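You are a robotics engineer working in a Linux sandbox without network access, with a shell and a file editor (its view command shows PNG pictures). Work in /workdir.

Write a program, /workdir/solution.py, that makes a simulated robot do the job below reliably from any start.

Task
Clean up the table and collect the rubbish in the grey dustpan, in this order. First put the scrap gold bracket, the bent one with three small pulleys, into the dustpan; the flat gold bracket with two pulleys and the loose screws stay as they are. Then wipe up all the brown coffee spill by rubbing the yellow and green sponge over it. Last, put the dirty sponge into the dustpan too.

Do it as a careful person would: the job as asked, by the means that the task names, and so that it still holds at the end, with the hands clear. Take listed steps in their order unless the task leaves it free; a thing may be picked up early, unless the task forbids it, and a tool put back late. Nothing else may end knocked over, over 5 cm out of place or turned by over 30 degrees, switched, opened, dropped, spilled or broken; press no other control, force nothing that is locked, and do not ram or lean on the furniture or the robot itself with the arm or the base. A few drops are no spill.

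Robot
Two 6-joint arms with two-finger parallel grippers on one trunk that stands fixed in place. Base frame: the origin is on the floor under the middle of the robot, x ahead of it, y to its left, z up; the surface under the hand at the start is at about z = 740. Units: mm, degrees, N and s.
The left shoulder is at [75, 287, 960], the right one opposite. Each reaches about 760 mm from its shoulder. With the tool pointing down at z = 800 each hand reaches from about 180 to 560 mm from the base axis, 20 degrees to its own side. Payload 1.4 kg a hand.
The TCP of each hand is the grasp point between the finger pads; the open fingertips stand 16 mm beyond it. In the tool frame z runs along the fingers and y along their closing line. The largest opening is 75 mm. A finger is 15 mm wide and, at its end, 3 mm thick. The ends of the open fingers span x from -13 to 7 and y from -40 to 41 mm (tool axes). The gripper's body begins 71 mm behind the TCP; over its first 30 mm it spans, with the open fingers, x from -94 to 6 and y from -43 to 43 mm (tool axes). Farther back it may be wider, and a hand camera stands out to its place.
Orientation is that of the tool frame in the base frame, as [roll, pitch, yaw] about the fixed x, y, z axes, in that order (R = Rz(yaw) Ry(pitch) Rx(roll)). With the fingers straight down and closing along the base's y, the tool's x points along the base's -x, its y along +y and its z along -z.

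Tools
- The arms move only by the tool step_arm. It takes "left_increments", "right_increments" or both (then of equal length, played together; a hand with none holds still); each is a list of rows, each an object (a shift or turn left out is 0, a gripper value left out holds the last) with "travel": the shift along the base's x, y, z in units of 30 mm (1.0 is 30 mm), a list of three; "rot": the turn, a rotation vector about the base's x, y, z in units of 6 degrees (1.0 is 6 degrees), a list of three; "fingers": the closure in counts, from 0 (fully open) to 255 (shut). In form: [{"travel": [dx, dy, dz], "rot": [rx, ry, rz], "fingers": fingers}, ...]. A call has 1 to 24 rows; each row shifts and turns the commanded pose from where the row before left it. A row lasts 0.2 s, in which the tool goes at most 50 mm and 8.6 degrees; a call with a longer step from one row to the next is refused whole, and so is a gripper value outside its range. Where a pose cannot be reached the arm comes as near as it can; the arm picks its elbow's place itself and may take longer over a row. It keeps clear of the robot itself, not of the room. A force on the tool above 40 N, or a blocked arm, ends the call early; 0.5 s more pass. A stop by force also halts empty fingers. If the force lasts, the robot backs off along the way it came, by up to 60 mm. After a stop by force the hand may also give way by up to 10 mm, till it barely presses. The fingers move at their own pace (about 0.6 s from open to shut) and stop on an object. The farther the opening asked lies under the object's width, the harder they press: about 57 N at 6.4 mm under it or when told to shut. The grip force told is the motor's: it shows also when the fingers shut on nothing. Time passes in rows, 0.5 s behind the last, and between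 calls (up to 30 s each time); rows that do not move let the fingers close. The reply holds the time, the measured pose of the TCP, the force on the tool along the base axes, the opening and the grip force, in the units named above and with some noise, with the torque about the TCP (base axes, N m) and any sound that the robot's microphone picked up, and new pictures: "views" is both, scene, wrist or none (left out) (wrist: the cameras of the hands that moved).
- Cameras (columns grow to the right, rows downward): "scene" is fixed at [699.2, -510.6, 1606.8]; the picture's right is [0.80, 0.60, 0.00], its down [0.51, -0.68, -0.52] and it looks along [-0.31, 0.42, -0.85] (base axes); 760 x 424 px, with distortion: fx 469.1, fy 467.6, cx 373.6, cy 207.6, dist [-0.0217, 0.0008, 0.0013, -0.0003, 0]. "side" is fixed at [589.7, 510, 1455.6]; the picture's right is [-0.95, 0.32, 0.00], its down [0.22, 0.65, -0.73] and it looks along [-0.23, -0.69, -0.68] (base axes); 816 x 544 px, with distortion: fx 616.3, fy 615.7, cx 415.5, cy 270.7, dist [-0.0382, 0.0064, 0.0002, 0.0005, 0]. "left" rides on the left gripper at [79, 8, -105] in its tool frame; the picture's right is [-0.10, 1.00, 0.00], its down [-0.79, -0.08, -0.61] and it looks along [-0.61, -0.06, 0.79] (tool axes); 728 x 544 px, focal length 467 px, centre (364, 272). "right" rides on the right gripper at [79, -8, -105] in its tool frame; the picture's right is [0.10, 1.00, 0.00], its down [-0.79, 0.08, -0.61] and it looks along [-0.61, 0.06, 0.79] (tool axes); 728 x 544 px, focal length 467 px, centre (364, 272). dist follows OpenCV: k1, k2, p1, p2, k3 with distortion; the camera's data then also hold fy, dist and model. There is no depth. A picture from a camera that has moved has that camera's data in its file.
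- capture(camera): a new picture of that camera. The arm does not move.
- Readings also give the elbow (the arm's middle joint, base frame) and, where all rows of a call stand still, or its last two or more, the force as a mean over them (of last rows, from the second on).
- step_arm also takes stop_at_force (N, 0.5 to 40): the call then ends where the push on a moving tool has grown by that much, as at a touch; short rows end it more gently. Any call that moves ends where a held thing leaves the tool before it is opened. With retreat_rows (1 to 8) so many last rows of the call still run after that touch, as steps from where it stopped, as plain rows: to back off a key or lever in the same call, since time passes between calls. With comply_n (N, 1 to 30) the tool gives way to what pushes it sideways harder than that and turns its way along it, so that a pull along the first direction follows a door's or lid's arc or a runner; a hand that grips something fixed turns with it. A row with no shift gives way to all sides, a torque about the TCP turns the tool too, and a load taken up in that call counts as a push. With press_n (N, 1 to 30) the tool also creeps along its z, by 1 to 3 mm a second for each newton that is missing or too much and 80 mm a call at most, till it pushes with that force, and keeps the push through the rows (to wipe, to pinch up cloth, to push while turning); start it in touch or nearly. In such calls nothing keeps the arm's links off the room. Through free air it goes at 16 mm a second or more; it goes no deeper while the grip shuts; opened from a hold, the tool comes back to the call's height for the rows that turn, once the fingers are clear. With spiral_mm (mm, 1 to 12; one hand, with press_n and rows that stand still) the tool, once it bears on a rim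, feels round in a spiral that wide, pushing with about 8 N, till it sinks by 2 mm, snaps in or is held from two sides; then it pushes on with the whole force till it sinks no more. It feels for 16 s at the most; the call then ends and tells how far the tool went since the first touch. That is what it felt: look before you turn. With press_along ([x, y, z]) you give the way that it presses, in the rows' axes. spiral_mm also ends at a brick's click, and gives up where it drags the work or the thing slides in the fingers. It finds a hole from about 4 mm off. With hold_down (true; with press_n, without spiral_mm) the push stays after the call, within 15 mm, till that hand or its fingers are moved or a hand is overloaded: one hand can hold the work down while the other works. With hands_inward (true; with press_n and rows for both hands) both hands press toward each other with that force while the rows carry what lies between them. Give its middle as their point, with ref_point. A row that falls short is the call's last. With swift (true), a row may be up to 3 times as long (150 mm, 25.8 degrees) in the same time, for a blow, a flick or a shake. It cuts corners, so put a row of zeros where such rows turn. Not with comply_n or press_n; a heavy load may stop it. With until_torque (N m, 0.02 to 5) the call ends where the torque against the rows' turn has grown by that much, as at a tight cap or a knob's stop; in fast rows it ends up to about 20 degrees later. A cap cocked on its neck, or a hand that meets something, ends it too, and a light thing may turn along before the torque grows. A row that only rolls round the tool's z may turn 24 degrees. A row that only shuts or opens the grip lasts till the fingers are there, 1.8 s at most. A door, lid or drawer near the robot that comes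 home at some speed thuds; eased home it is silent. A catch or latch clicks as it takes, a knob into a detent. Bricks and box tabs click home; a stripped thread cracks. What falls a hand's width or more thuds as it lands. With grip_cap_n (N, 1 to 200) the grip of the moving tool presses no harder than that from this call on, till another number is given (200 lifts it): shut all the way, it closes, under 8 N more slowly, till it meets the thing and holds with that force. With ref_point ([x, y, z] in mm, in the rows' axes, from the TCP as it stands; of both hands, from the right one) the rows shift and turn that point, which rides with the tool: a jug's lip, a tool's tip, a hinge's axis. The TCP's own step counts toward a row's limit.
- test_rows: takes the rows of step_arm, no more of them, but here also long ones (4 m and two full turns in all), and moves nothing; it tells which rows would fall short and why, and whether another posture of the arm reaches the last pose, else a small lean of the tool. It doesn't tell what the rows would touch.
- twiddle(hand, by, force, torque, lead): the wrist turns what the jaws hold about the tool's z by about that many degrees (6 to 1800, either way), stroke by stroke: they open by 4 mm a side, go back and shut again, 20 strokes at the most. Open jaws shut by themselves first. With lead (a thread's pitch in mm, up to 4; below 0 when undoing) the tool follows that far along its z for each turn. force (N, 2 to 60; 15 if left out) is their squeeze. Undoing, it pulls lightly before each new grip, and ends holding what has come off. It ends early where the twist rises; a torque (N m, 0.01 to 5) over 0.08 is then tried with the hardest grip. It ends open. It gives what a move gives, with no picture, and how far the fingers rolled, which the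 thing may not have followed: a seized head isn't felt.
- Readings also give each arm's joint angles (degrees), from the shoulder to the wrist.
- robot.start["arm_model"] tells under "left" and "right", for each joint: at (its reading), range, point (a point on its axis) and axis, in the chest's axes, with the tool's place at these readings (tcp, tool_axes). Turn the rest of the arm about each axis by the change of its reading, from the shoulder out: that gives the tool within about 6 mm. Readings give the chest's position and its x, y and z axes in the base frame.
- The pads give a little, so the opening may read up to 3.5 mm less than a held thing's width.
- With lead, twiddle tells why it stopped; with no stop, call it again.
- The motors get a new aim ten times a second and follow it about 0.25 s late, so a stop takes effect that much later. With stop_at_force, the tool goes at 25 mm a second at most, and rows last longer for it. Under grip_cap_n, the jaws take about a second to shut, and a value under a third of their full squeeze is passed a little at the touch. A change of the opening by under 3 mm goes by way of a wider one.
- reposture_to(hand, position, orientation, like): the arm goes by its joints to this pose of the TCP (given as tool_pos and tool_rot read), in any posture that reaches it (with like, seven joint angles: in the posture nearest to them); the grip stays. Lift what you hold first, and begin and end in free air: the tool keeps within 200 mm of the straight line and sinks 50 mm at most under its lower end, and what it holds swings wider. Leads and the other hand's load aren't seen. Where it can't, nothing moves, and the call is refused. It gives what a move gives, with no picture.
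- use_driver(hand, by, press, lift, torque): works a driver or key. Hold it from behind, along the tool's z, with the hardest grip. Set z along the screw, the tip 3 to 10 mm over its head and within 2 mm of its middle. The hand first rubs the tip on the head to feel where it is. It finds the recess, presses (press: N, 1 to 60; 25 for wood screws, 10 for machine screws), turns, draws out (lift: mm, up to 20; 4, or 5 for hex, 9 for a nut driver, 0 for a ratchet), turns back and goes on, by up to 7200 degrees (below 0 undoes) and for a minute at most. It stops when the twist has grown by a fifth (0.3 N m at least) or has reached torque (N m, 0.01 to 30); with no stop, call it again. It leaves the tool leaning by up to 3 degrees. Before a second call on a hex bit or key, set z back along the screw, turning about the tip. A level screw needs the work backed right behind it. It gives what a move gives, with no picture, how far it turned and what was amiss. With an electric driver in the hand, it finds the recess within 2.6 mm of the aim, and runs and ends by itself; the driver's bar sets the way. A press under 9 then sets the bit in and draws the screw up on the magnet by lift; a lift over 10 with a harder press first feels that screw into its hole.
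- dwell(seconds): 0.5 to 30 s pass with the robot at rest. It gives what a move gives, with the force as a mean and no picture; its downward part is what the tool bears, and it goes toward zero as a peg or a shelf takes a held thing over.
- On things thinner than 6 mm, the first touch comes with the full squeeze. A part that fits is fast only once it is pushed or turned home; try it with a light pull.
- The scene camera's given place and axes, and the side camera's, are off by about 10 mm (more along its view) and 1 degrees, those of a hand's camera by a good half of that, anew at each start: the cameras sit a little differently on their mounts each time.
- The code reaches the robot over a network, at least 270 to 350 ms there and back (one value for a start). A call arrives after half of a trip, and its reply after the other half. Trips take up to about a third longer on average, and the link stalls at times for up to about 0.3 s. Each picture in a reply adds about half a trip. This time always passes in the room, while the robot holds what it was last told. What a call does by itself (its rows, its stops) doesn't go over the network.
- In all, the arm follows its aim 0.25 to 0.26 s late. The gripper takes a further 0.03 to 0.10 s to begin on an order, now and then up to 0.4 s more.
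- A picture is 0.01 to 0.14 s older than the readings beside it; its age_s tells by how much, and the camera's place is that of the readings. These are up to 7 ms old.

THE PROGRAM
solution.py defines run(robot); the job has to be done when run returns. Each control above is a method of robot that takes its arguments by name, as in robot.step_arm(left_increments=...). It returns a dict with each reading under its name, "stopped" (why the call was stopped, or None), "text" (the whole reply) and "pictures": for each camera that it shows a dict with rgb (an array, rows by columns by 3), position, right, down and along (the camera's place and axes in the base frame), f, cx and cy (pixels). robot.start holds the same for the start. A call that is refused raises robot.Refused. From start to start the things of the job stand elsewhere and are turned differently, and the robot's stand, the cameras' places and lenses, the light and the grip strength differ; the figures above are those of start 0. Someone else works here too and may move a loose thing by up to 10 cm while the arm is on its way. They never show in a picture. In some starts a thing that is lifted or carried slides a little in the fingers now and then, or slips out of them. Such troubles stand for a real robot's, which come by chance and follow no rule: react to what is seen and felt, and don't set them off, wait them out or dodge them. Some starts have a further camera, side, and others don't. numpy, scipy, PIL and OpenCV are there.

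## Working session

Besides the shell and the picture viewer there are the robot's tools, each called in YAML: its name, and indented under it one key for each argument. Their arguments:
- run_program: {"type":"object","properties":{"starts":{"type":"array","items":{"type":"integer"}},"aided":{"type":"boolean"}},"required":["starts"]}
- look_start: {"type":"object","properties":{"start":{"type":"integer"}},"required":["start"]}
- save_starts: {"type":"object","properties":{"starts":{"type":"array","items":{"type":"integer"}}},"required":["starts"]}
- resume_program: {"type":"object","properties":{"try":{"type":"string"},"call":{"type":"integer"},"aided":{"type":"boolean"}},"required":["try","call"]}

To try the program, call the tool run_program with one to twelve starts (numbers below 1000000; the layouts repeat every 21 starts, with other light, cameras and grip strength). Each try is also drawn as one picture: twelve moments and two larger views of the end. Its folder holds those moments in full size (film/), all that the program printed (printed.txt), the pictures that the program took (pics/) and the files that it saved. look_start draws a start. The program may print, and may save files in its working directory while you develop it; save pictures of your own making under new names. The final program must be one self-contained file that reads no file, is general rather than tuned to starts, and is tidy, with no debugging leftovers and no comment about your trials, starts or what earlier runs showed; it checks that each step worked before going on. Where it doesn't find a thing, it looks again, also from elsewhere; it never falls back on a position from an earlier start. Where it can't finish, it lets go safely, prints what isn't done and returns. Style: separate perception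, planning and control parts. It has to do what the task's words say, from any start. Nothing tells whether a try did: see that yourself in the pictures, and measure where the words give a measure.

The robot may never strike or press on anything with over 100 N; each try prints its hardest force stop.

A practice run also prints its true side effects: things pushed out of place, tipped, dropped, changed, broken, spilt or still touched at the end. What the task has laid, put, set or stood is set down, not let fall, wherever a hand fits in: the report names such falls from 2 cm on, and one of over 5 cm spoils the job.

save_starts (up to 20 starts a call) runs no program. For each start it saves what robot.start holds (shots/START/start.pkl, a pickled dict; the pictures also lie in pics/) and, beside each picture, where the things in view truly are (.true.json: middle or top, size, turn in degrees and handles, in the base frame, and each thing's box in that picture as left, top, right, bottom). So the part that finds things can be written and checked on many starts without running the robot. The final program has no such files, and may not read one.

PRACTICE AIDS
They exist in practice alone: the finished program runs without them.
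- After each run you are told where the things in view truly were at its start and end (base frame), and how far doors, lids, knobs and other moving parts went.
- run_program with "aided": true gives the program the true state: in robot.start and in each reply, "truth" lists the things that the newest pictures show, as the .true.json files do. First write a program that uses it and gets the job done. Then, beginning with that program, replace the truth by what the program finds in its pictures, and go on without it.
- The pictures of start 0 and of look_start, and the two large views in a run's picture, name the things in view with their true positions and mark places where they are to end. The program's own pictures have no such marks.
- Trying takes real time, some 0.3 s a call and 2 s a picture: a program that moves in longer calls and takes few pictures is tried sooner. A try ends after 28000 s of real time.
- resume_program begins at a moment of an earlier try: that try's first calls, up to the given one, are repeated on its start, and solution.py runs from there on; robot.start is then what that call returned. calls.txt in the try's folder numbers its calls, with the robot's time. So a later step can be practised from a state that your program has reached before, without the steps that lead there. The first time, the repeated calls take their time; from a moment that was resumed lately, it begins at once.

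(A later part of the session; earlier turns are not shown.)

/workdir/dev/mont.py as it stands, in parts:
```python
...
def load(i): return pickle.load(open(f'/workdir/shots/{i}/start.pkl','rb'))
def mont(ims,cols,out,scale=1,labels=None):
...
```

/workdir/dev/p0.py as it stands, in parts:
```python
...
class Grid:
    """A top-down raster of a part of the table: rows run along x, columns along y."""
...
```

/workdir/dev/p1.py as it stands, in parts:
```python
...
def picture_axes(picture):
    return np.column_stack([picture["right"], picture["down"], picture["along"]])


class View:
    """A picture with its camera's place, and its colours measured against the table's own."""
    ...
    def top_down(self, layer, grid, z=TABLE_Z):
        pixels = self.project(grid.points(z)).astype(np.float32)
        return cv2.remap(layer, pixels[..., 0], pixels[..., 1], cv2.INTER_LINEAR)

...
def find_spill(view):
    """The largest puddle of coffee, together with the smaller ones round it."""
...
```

View /workdir/dev/pics/a.png

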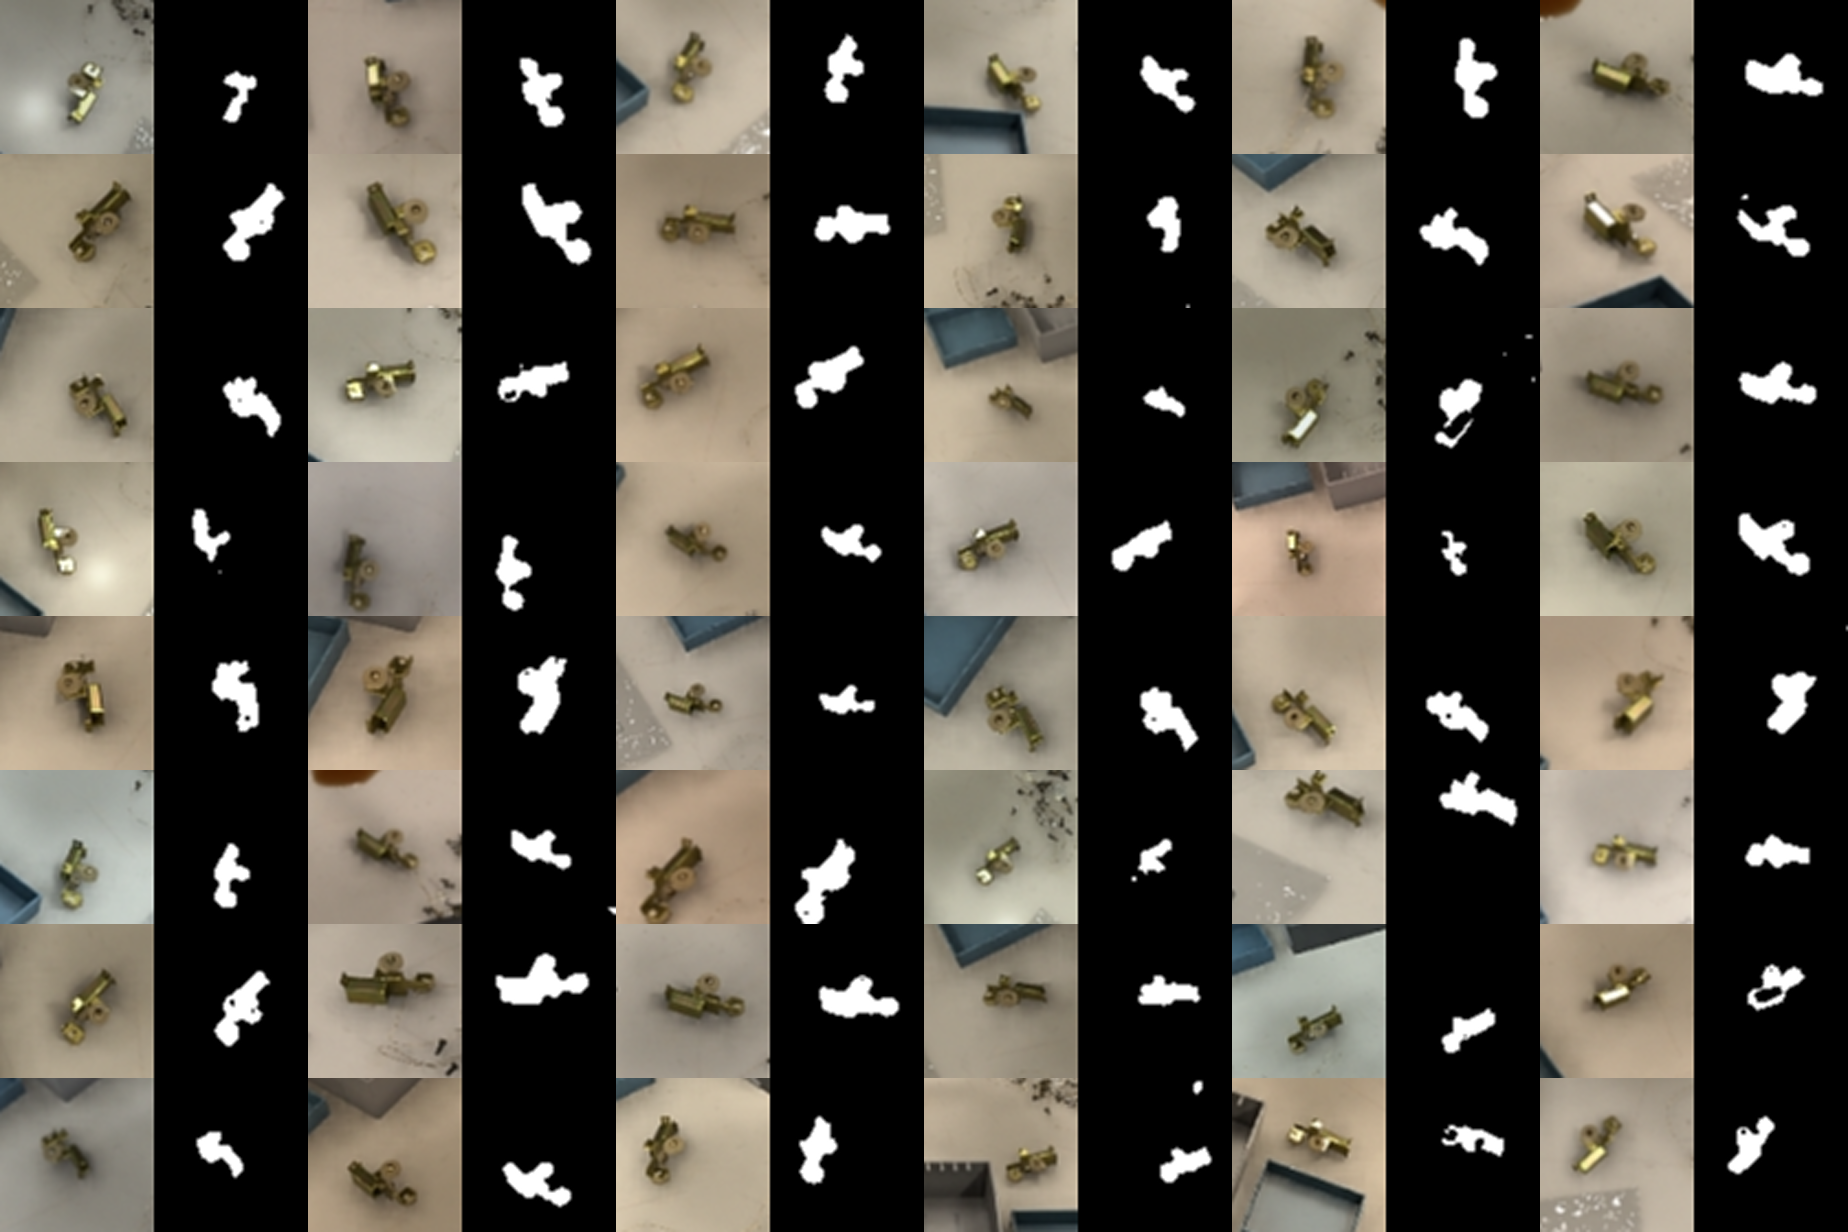

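```bash
cd /workdir/dev; python - <<'E'
from mont import load
import numpy as np
np.set_printoptions(precision=3,suppress=True,linewidth=200)
s=load(0)
m=s['arm_model']['right']
for k in m: print(k, np.array(m[k]).tolist())
print([k for k in s], [k for k in s['pictures']['left']])
P=np.array([load(i)['left_tool_pos']+load(i)['right_tool_pos']+load(i)['left_tool_rot'] if isinstance(s['left_tool_pos'],list) else np.r_[load(i)['left_tool_pos'],load(i)['right_tool_pos'],load(i)['left_tool_rot']] for i in range(40)])
print(P.min(0),P.max(0))
E
cat e4.py; cut -c1-210 ../runs/007_start0/trace.txt | head -60
```

```text
at [15.33, 12.16, 0.0, 87.88, 80.61, 90.29, 15.18]
range [[-148.0, 173.0], [-88.0, 118.0], [0.0, 0.0], [2.0, 175.0], [-88.0, 88.0], [2.0, 178.0], [-118.0, 118.0]]
point [[60.0, -300.0, -40.9], [79.3, -294.7, 0.0], [79.3, -294.7, 0.0], [132.9, -280.0, 258.1], [375.7, -213.4, 274.4], [413.0, -203.2, 200.0], [374.5, -213.9, 165.1]]
axis [[0.0, 0.0, 1.0], [-0.2644, 0.9644, 0.0], [0.0, 0.0, 0.0], [-0.2644, 0.9644, 0.0], [-0.2644, 0.9644, 0.0], [-0.9643, -0.2644, 0.0113], [-0.0096, -0.008, -0.9999]]
slides [False, False, False, False, False, False, False]
tcp [329.3, -215.1, 34.6]
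tool_axes [[-1.0, -0.0026, 0.0096], [-0.0027, 1.0, -0.0079], [-0.0096, -0.008, -0.9999]]
['stopped', 'text', 't', 'left_tool_pos', 'left_tool_rot', 'left_ft_force', 'left_moment', 'left_width', 'left_grip_force', 'left_joint angles', 'left_elbow', 'right_tool_pos', 'right_tool_rot', 'right_ft_force', 'right_moment', 'right_width', 'right_grip_force', 'right_joint angles', 'right_elbow', 'chest position', 'chest axes', 'pictures', 'arm_model'] ['position', 'right', 'down', 'along', 'f', 'cx', 'cy', 'age_s', 'rgb']
[ 255.4   30.2  994.4  233.6 -493.5  993.3 -180.    -0.2 -180. ] [ 313.1  131.2 1025.1  347.6 -131.3 1034.9  180.     0.8  180. ]
def settle(A,p,R=None,tol=1.5,tag='settle'):
    for k in range(4):
        d=np.array(p)-A.p
        if np.abs(d).max()<tol: break
        A.go(A.cp+d,hold=1,tag=tag)
def run(robot):
    LOG.append(('start',robot.start))
    L=Arm(robot,'left'); R=Arm(robot,'right')
    first=robot.start['left_tool_pos'][0]<280
    close,depth=(130,10) if first else (170,18)
    def inspect():
        R.go([390,-50,900],rz(35)@ry(-5)@DOWN,step=40,hold=2,views='both',tag='insp'); R.go([330,-200,950],step=45)
    try:
        t=truth(robot.start,'sponge'); c=np.array(t['centre']); k=np.array(t['corners'])
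        e=max([k[1]-k[0],k[2]-k[1]],key=lambda v:np.hypot(*v[:2])); yaw=(np.degrees(np.arctan2(e[1],e[0]))+110)%180-110
        G=rz(yaw-0.8)@ry(-15)@DOWN
        L.go([400,230,900],G,step=40)
        inspect()
        L.go([c[0],c[1],840],G,hold=2)
        L.go([c[0],c[1],800],G,hold=2); settle(L,[c[0],c[1],800])
        L.go(L.cp+[0,0,-35],step=8,hold=1,tag='down')
        L.rows([{'fingers':close},{},{}],views='wrist',tag=f'close')
        L.go(L.cp+[0,0,35],step=18,tag='lift')
        W=rz(-35)@ry(-15)@DOWN
        for rep in range(3):
            L.go([462,60,795],W,step=40,tag='over')
            z=765-depth
            L.go([462,60,z],step=12,tag='down')
            for i,p in enumerate(([485,45],[435,35],[490,20],[435,10],[470,-5],[462,50])):
                L.go([*p,z],step=14,tag='rub',views='wrist' if i==4 else 'none')
            L.go(L.cp+[0,0,45],step=20,tag='up'); L.go([420,210,800],step=40)
            inspect()
    finally: dump()
 left t 2.0 p [400.7 228.1 903.7] err [ 0.7 -1.9  3.7] [-0.4 -0.5  0. ] f [-3.6  0.4 -0.8] w 74.8 0.0 q [ 11.8  14.6 104.8  47.9  98.6  35.6] None
insp right t 4.5 p [389.7 -52.8 903.8] err [-0.3 -2.8  3.8] [ 0.2 -0.1 -0.5] f [-5.8 -3.1 -0.7] w 75.2 0.1 q [36.7 38.1 70.3 66.4 90.1  2.2] None
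 right t 6.4 p [ 334.2 -199.   948.7] err [ 4.2  1.  -1.3] [-0.3 -0.1 -0.2] f [6.1 1.8 0.1] w 75.2 0.1 q [ 21.7   9.6 100.6  65.   89.1 -13.1] None
 left t 8.6 p [449.  140.2 842.1] err [-2.   0.2  2.1] [-0.4  0.2 -0.3] f [-4.   2.5  0.2] w 74.8 0.1 q [ 22.2  34.9  89.6  45.1 100.4  45.6] None
 left t 10.3 p [453.  138.7 805.5] err [ 2.  -1.3  5.5] [-0.6 -0.4 -0.3] f [ 0.5 -0.7  2.3] w 74.8 0.1 q [ 22.2  38.7  92.5  37.9 100.4  45.6] None
settle left t 11.5 p [451.1 139.9 799.8] err [ 2.1 -1.4  5.3] [-0.6 -0.4 -0.2] f [ 0.4 -0.6  1.4] w 74.8 0.0 q [ 22.1  38.8  93.6  36.6 100.4  45.6] None
down left t 13.5 p [451.  139.6 765.6] err [ 2.  -1.7  6.1] [-0.6 -0.4 -0.2] f [-0.4  0.2  1.3] w 74.8 0.0 q [ 22.2  42.7  95.7  30.6 100.4  45.6] None
close left t 15.3 p [451.6 139.6 765.1] err [ 2.6 -1.7  5.6] [-0.6 -0.6 -0. ] f [-0.8  0.8  3.3] w 37.9 9.5 q [ 22.2  42.7  95.9  30.2 100.5  45.8] None
lift left t 16.8 p [444.  142.8 786.5] err [-5.   1.5 -8. ] [ 0.2  1.3 -0. ] f [ 1.3 -0.9 -3.2] w 37.6 8.3 q [ 22.2  40.2  94.7  36.  100.5  45.8] None
over left t 19.6 p [463.5  61.5 798.2] err [1.5 1.5 3.2] [-0.  -0.4  0.6] f [ 4.  -1.   0.3] w 37.6 7.8 q [30.6 47.5 78.7 38.5 89.2 -3.7] None
down left t 21.2 p [465.8  59.4 768.4] err [ 3.8 -0.6 13.4] [-0.4 -0.9  0.5] f [-0.1  0.   3.9] w 37.5 8.5 q [30.7 50.5 80.7 32.8 89.2 -3.7] None
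rub left t 22.5 p [481.5  49.9 765.7] err [-3.5  4.9 10.7] [0.4 0.4 0.4] f [-10.9   6.8   5.7] w 37.5 8.6 q [30.7 56.3 70.  39.2 89.1 -3.7] None
rub left t 24.1 p [454.3  34.4 765.9] err [19.3 -0.6 10.9] [-0.7 -3.8  0.5] f [ 7. -2.  1.] w 37.5 8.3 q [34.6 49.6 83.5 28.3 91.6 -0.4] None
rub left t 25.9 p [485.6  20.6 766.2] err [-4.4  0.6 11.2] [0.3 0.2 0.2] f [-7.3  4.8  5. ] w 37.5 9.0 q [33.3 61.  60.9 43.4 89.7 -1.4] None
rub left t 27.7 p [454.2   7.5 765.8] err [19.2 -2.5 10.8] [-1.1 -4.   0.4] f [ 6.8 -2.7  1.6] w 37.5 8.7 q [37.1 52.5 77.8 30.8 92.2  2. ] None
rub left t 29.1 p [467.8  -1.3 766.6] err [-2.2  3.7 11.6] [ 0.8 -0.4  0.4] f [-9.   6.7  3.3] w 37.5 8.8 q [36.8 60.2 62.4 42.6 91.4  1.9] None
rub left t 30.9 p [470.   32.5 765.4] err [  8.  -17.5  10.4] [-3.3 -2.2 -0.1] f [ 5.6 -5.5  1.5] w 37.5 7.9 q [32.6 52.5 78.  30.9 87.8 -2.1] None
up left t 32.3 p [455.1  51.7 790.4] err [-6.9  1.7 -9.6] [0.2 1.3 0.3] f [-0.6  0.3 -3.6] w 37.5 7.9 q [32.  49.2 77.5 39.5 88.8 -2.5] None
 left t 34.1 p [418.6 210.8 796.6] err [-1.4  0.8 -3.4] [0.5 0.5 0.4] f [ 6.3 -2.6 -2.3] w 37.5 7.7 q [ 14.1  29.5 110.5  26.5  85.2 -19.9] None
insp right t 36.4 p [388.7 -50.3 902.3] err [-1.3 -0.3  2.3] [0.5 0.1 0.3] f [-4.5 -4.3 -0.8] w 75.2 0.0 q [36.9 38.2 70.6 66.  89.7  1.6] None
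 right t 38.4 p [ 334.4 -199.3  949.1] err [ 4.4  0.7 -0.9] [-0.2 -0.3 -0.2] f [4.1 2.3 1. ] w 75.2 0.1 q [ 21.6   9.3 100.8  64.8  89.1 -13.1] None
over left t 40.0 p [461.6  62.  798. ] err [-0.4  2.   3. ] [-0.4 -0.4 -0.1] f [-7.6  4.   0.7] w 37.5 8.0 q [30.6 46.9 80.  37.6 88.7 -4.4] None
down left t 41.6 p [464.8  58.8 767.8] err [ 2.8 -1.2 12.8] [-0.7 -0.8 -0.1] f [-3.2  2.8  4.7] w 37.4 8.5 q [30.7 50.5 80.9 32.7 88.6 -4.2] None
rub left t 42.8 p [479.9  48.6 765.7] err [-5.1  3.6 10.7] [ 0.1  0.7 -0.2] f [-9.5  5.9  4.4] w 37.4 8.4 q [30.8 56.3 70.2 39.2 88.7 -4.2] None
rub left t 44.4 p [455.4  35.  765.4] err [20.4  0.  10.4] [-0.7 -4.2  0.5] f [ 7.  -2.8  0.9] w 37.4 8.6 q [34.5 49.5 83.9 27.8 91.7 -0.6] None
rub left t 46.4 p [484.9  21.1 766.6] err [-5.1  1.1 11.6] [0.3 0.1 0.3] f [-12.3   6.7   3.9] w 37.4 9.1 q [33.4 60.7 61.4 43.2 89.9 -1.4] None
rub left t 48.1 p [454.    8.4 766.4] err [19.  -1.6 11.4] [-0.9 -3.9  0.4] f [ 8.5 -5.1  2. ] w 37.4 8.7 q [37.1 52.4 77.9 31.  92.2  2. ] None
rub left t 49.6 p [467.4  -0.7 766.8] err [-2.6  4.3 11.8] [ 0.8 -0.3  0.4] f [-10.5   7.9   4.2] w 37.4 8.6 q [36.7 60.1 62.4 42.7 91.4  1.8] None
rub left t 51.4 p [469.8  32.1 765.4] err [  7.8 -17.9  10.4] [-3.3 -2.2 -0.2] f [ 4.9 -5.9  1.8] w 37.4 9.0 q [32.6 52.5 78.  30.9 87.8 -2.1] None
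up left t 52.9 p [455.2  50.8 790.5] err [-6.8  0.8 -9.5] [0.2 1.2 0.3] f [ 1.1 -0.9 -4.4] w 37.6 7.6 q [32.1 49.3 77.3 39.6 88.8 -2.5] None
 left t 54.7 p [418.4 211.8 797.6] err [-1.6  1.8 -2.4] [0.5 0.5 0.4] f [ 4.9 -1.8 -0.8] w 37.6 8.3 q [ 14.   29.3 110.5  26.7  85.1 -20. ] None
insp right t 56.9 p [390.5 -51.  901.7] err [ 0.5 -1.   1.7] [0.6 0.  0.2] f [-5.2 -3.4 -1.2] w 75.2 0.0 q [36.7 38.3 70.4 65.9 89.6  1.5] None
 right t 58.9 p [ 333.4 -199.7  948.9] err [ 3.4  0.3 -1.1] [-0.2 -0.3 -0.2] f [6.3 2.7 2. ] w 75.2 0.0 q [ 21.6   9.3 101.   64.8  89.1 -13.1] None
over left t 60.6 p [461.   59.7 798.6] err [-1.  -0.3  3.6] [-0.5 -0.5 -0.2] f [-2.5  1.6  1.1] w 37.6 8.0 q [30.9 46.9 79.8 37.6 88.7 -4.2] None
down left t 62.2 p [464.8  57.6 767.5] err [ 2.8 -2.4 12.5] [-0.8 -0.9 -0.2] f [-0.9  1.1  4.7] w 37.7 8.4 q [30.8 50.5 81.  32.4 88.7 -4.2] None
rub left t 63.5 p [480.   47.  766.1] err [-5.   2.  11.1] [ 0.   0.4 -0.3] f [-7.7  4.2  3.7] w 37.7 8.3 q [31.  56.2 70.2 39.  88.7 -4.1] None
rub left t 65.2 p [454.2  34.5 765.9] err [19.2 -0.5 10.9] [-0.7 -3.9  0.4] f [ 6.3 -2.6  2.3] w 37.7 8.7 q [34.5 49.5 83.7 28.2 91.5 -0.5] None
rub left t 67.0 p [485.8  20.5 766.8] err [-4.2  0.5 11.8] [0.3 0.1 0.3] f [-9.   5.2  3.6] w 37.7 9.1 q [33.4 60.9 60.9 43.4 89.8 -1.4] None
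rub left t 68.6 p [455.4   8.  765.9] err [20.4 -2.  10.9] [-1.1 -4.1  0.4] f [ 6.8 -2.8  1. ] w 37.7 8.5 q [37.  52.6 77.7 30.7 92.2  1.9] None
rub left t 70.0 p [467.4  -0.6 766.7] err [-2.6  4.4 11.7] [ 0.8 -0.3  0.3] f [-9.9  6.8  3.9] w 37.7 8.8 q [36.7 60.1 62.5 42.6 91.4  1.8] None
rub left t 71.8 p [469.7  34.2 765.9] err [  7.7 -15.8  10.9] [-3.2 -2.2 -0.2] f [ 5.6 -5.3  0.9] w 37.7 8.7 q [32.4 52.2 78.5 30.8 87.8 -2.2] None
up left t 73.2 p [455.   51.9 792. ] err [-7.   1.9 -8. ] [0.1 1.3 0.2] f [ 2.2 -2.  -3. ] w 37.3 8.3 q [31.9 48.9 77.7 39.5 88.7 -2.6] None
 left t 75.0 p [418.1 211.9 797.2] err [-1.9  1.9 -2.8] [0.5 0.4 0.5] f [ 5.3 -2.3 -1.9] w 37.3 8.3 q [ 14.   29.3 110.7  26.5  85.1 -20. ] None
insp right t 77.3 p [389.2 -50.8 902.4] err [-0.8 -0.8  2.4] [0.6 0.  0.3] f [-5.1 -3.1 -0.4] w 75.2 0.0 q [36.8 38.2 70.5 66.  89.7  1.6] None
 right t 79.2 p [ 332.8 -199.5  949.3] err [ 2.8  0.5 -0.7] [-0.2 -0.3 -0.3] f [3.9 1.3 0.5] w 75.2 0.0 q [ 21.7   9.1 101.1  64.8  89.1 -13. ] None
```

```bash
cd /workdir/dev; python - <<'E'
from mont import *
L=pickle.load(open('../runs/007_start0/log.pkl','rb'))
ims=[];lab=[]
for t,o in L:
    for c in ('left','right'):
        if c in o.get('pictures',{}) and t!='start': ims.append(o['pictures'][c]['rgb']); lab.append(t+c)
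L=pickle.load(open('../runs/008_start2/log.pkl','rb'))
for t,o in L:
    for c in ('left','right'):
        if c in o.get('pictures',{}) and t!='start': ims.append(o['pictures'][c]['rgb']); lab.append(t+c)
print(len(ims))
mont(ims[:20],5,'pics/a.png',0.5,lab)
E
```

```text
18
```

View /workdir/dev/pics/a.png

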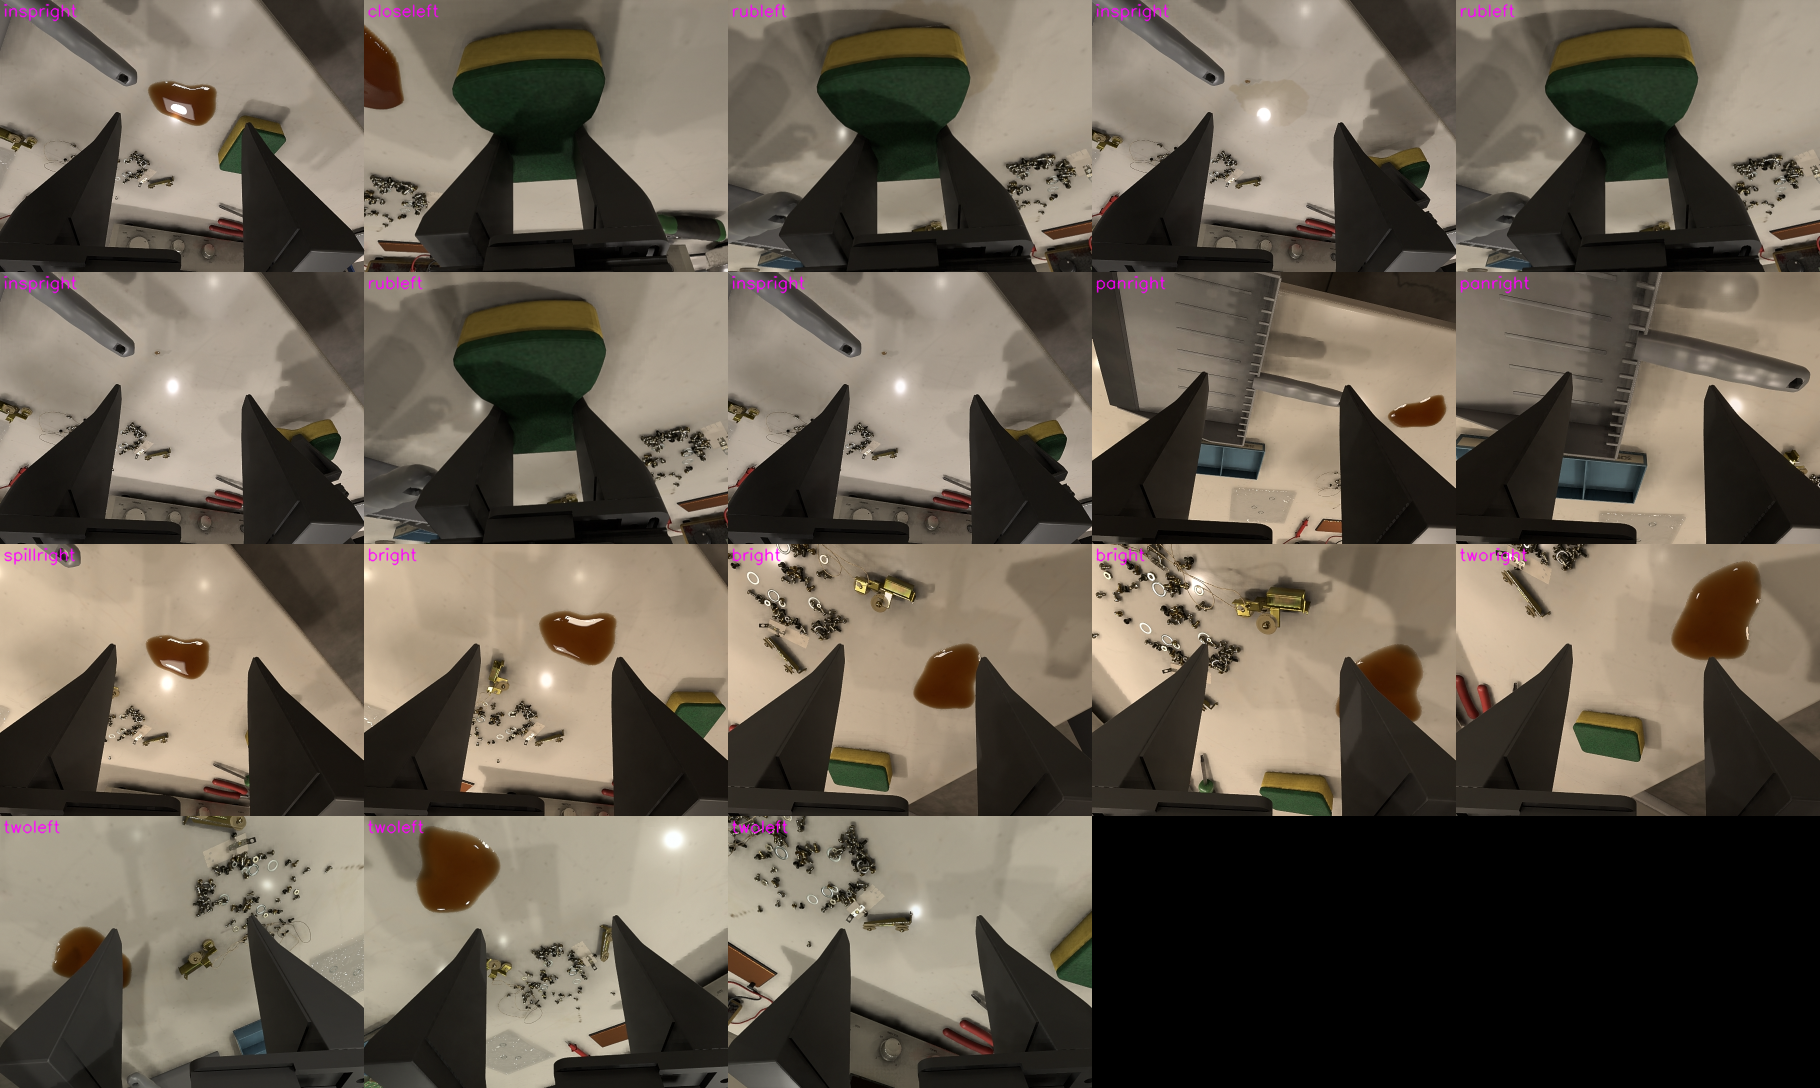

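```bash
cd /workdir/dev; cat > v3.py <<'E'
exec(open('p0.py').read()+open('p1.py').read())
from mont import *
ims=[]
for run in (0,21):
    L=pickle.load(open(f'../runs/007_start{run}/log.pkl','rb'))
    sp=None
    for t,o in L:
        if t!='insp': continue
        c=o['pictures']['right']; v=View(c,c['position'],picture_axes(c))
        sp=sp or find_spill(v)
        g=Grid(sp.centre[:2]-90,sp.centre[:2]+90,1.0)
        w=v.top_down(v.warm,g); w=cv2.GaussianBlur(w,(0,0),1.2)
        ims.append(np.vstack([v.top_down(c['rgb'],g),cv2.applyColorMap(np.uint8(np.clip((w+0.05)/0.2*255,0,255)),cv2.COLORMAP_JET)[...,::-1]]))
mont(ims,8,'pics/a.png',1.35)
E
python v3.py
```

```text
(no output)
```

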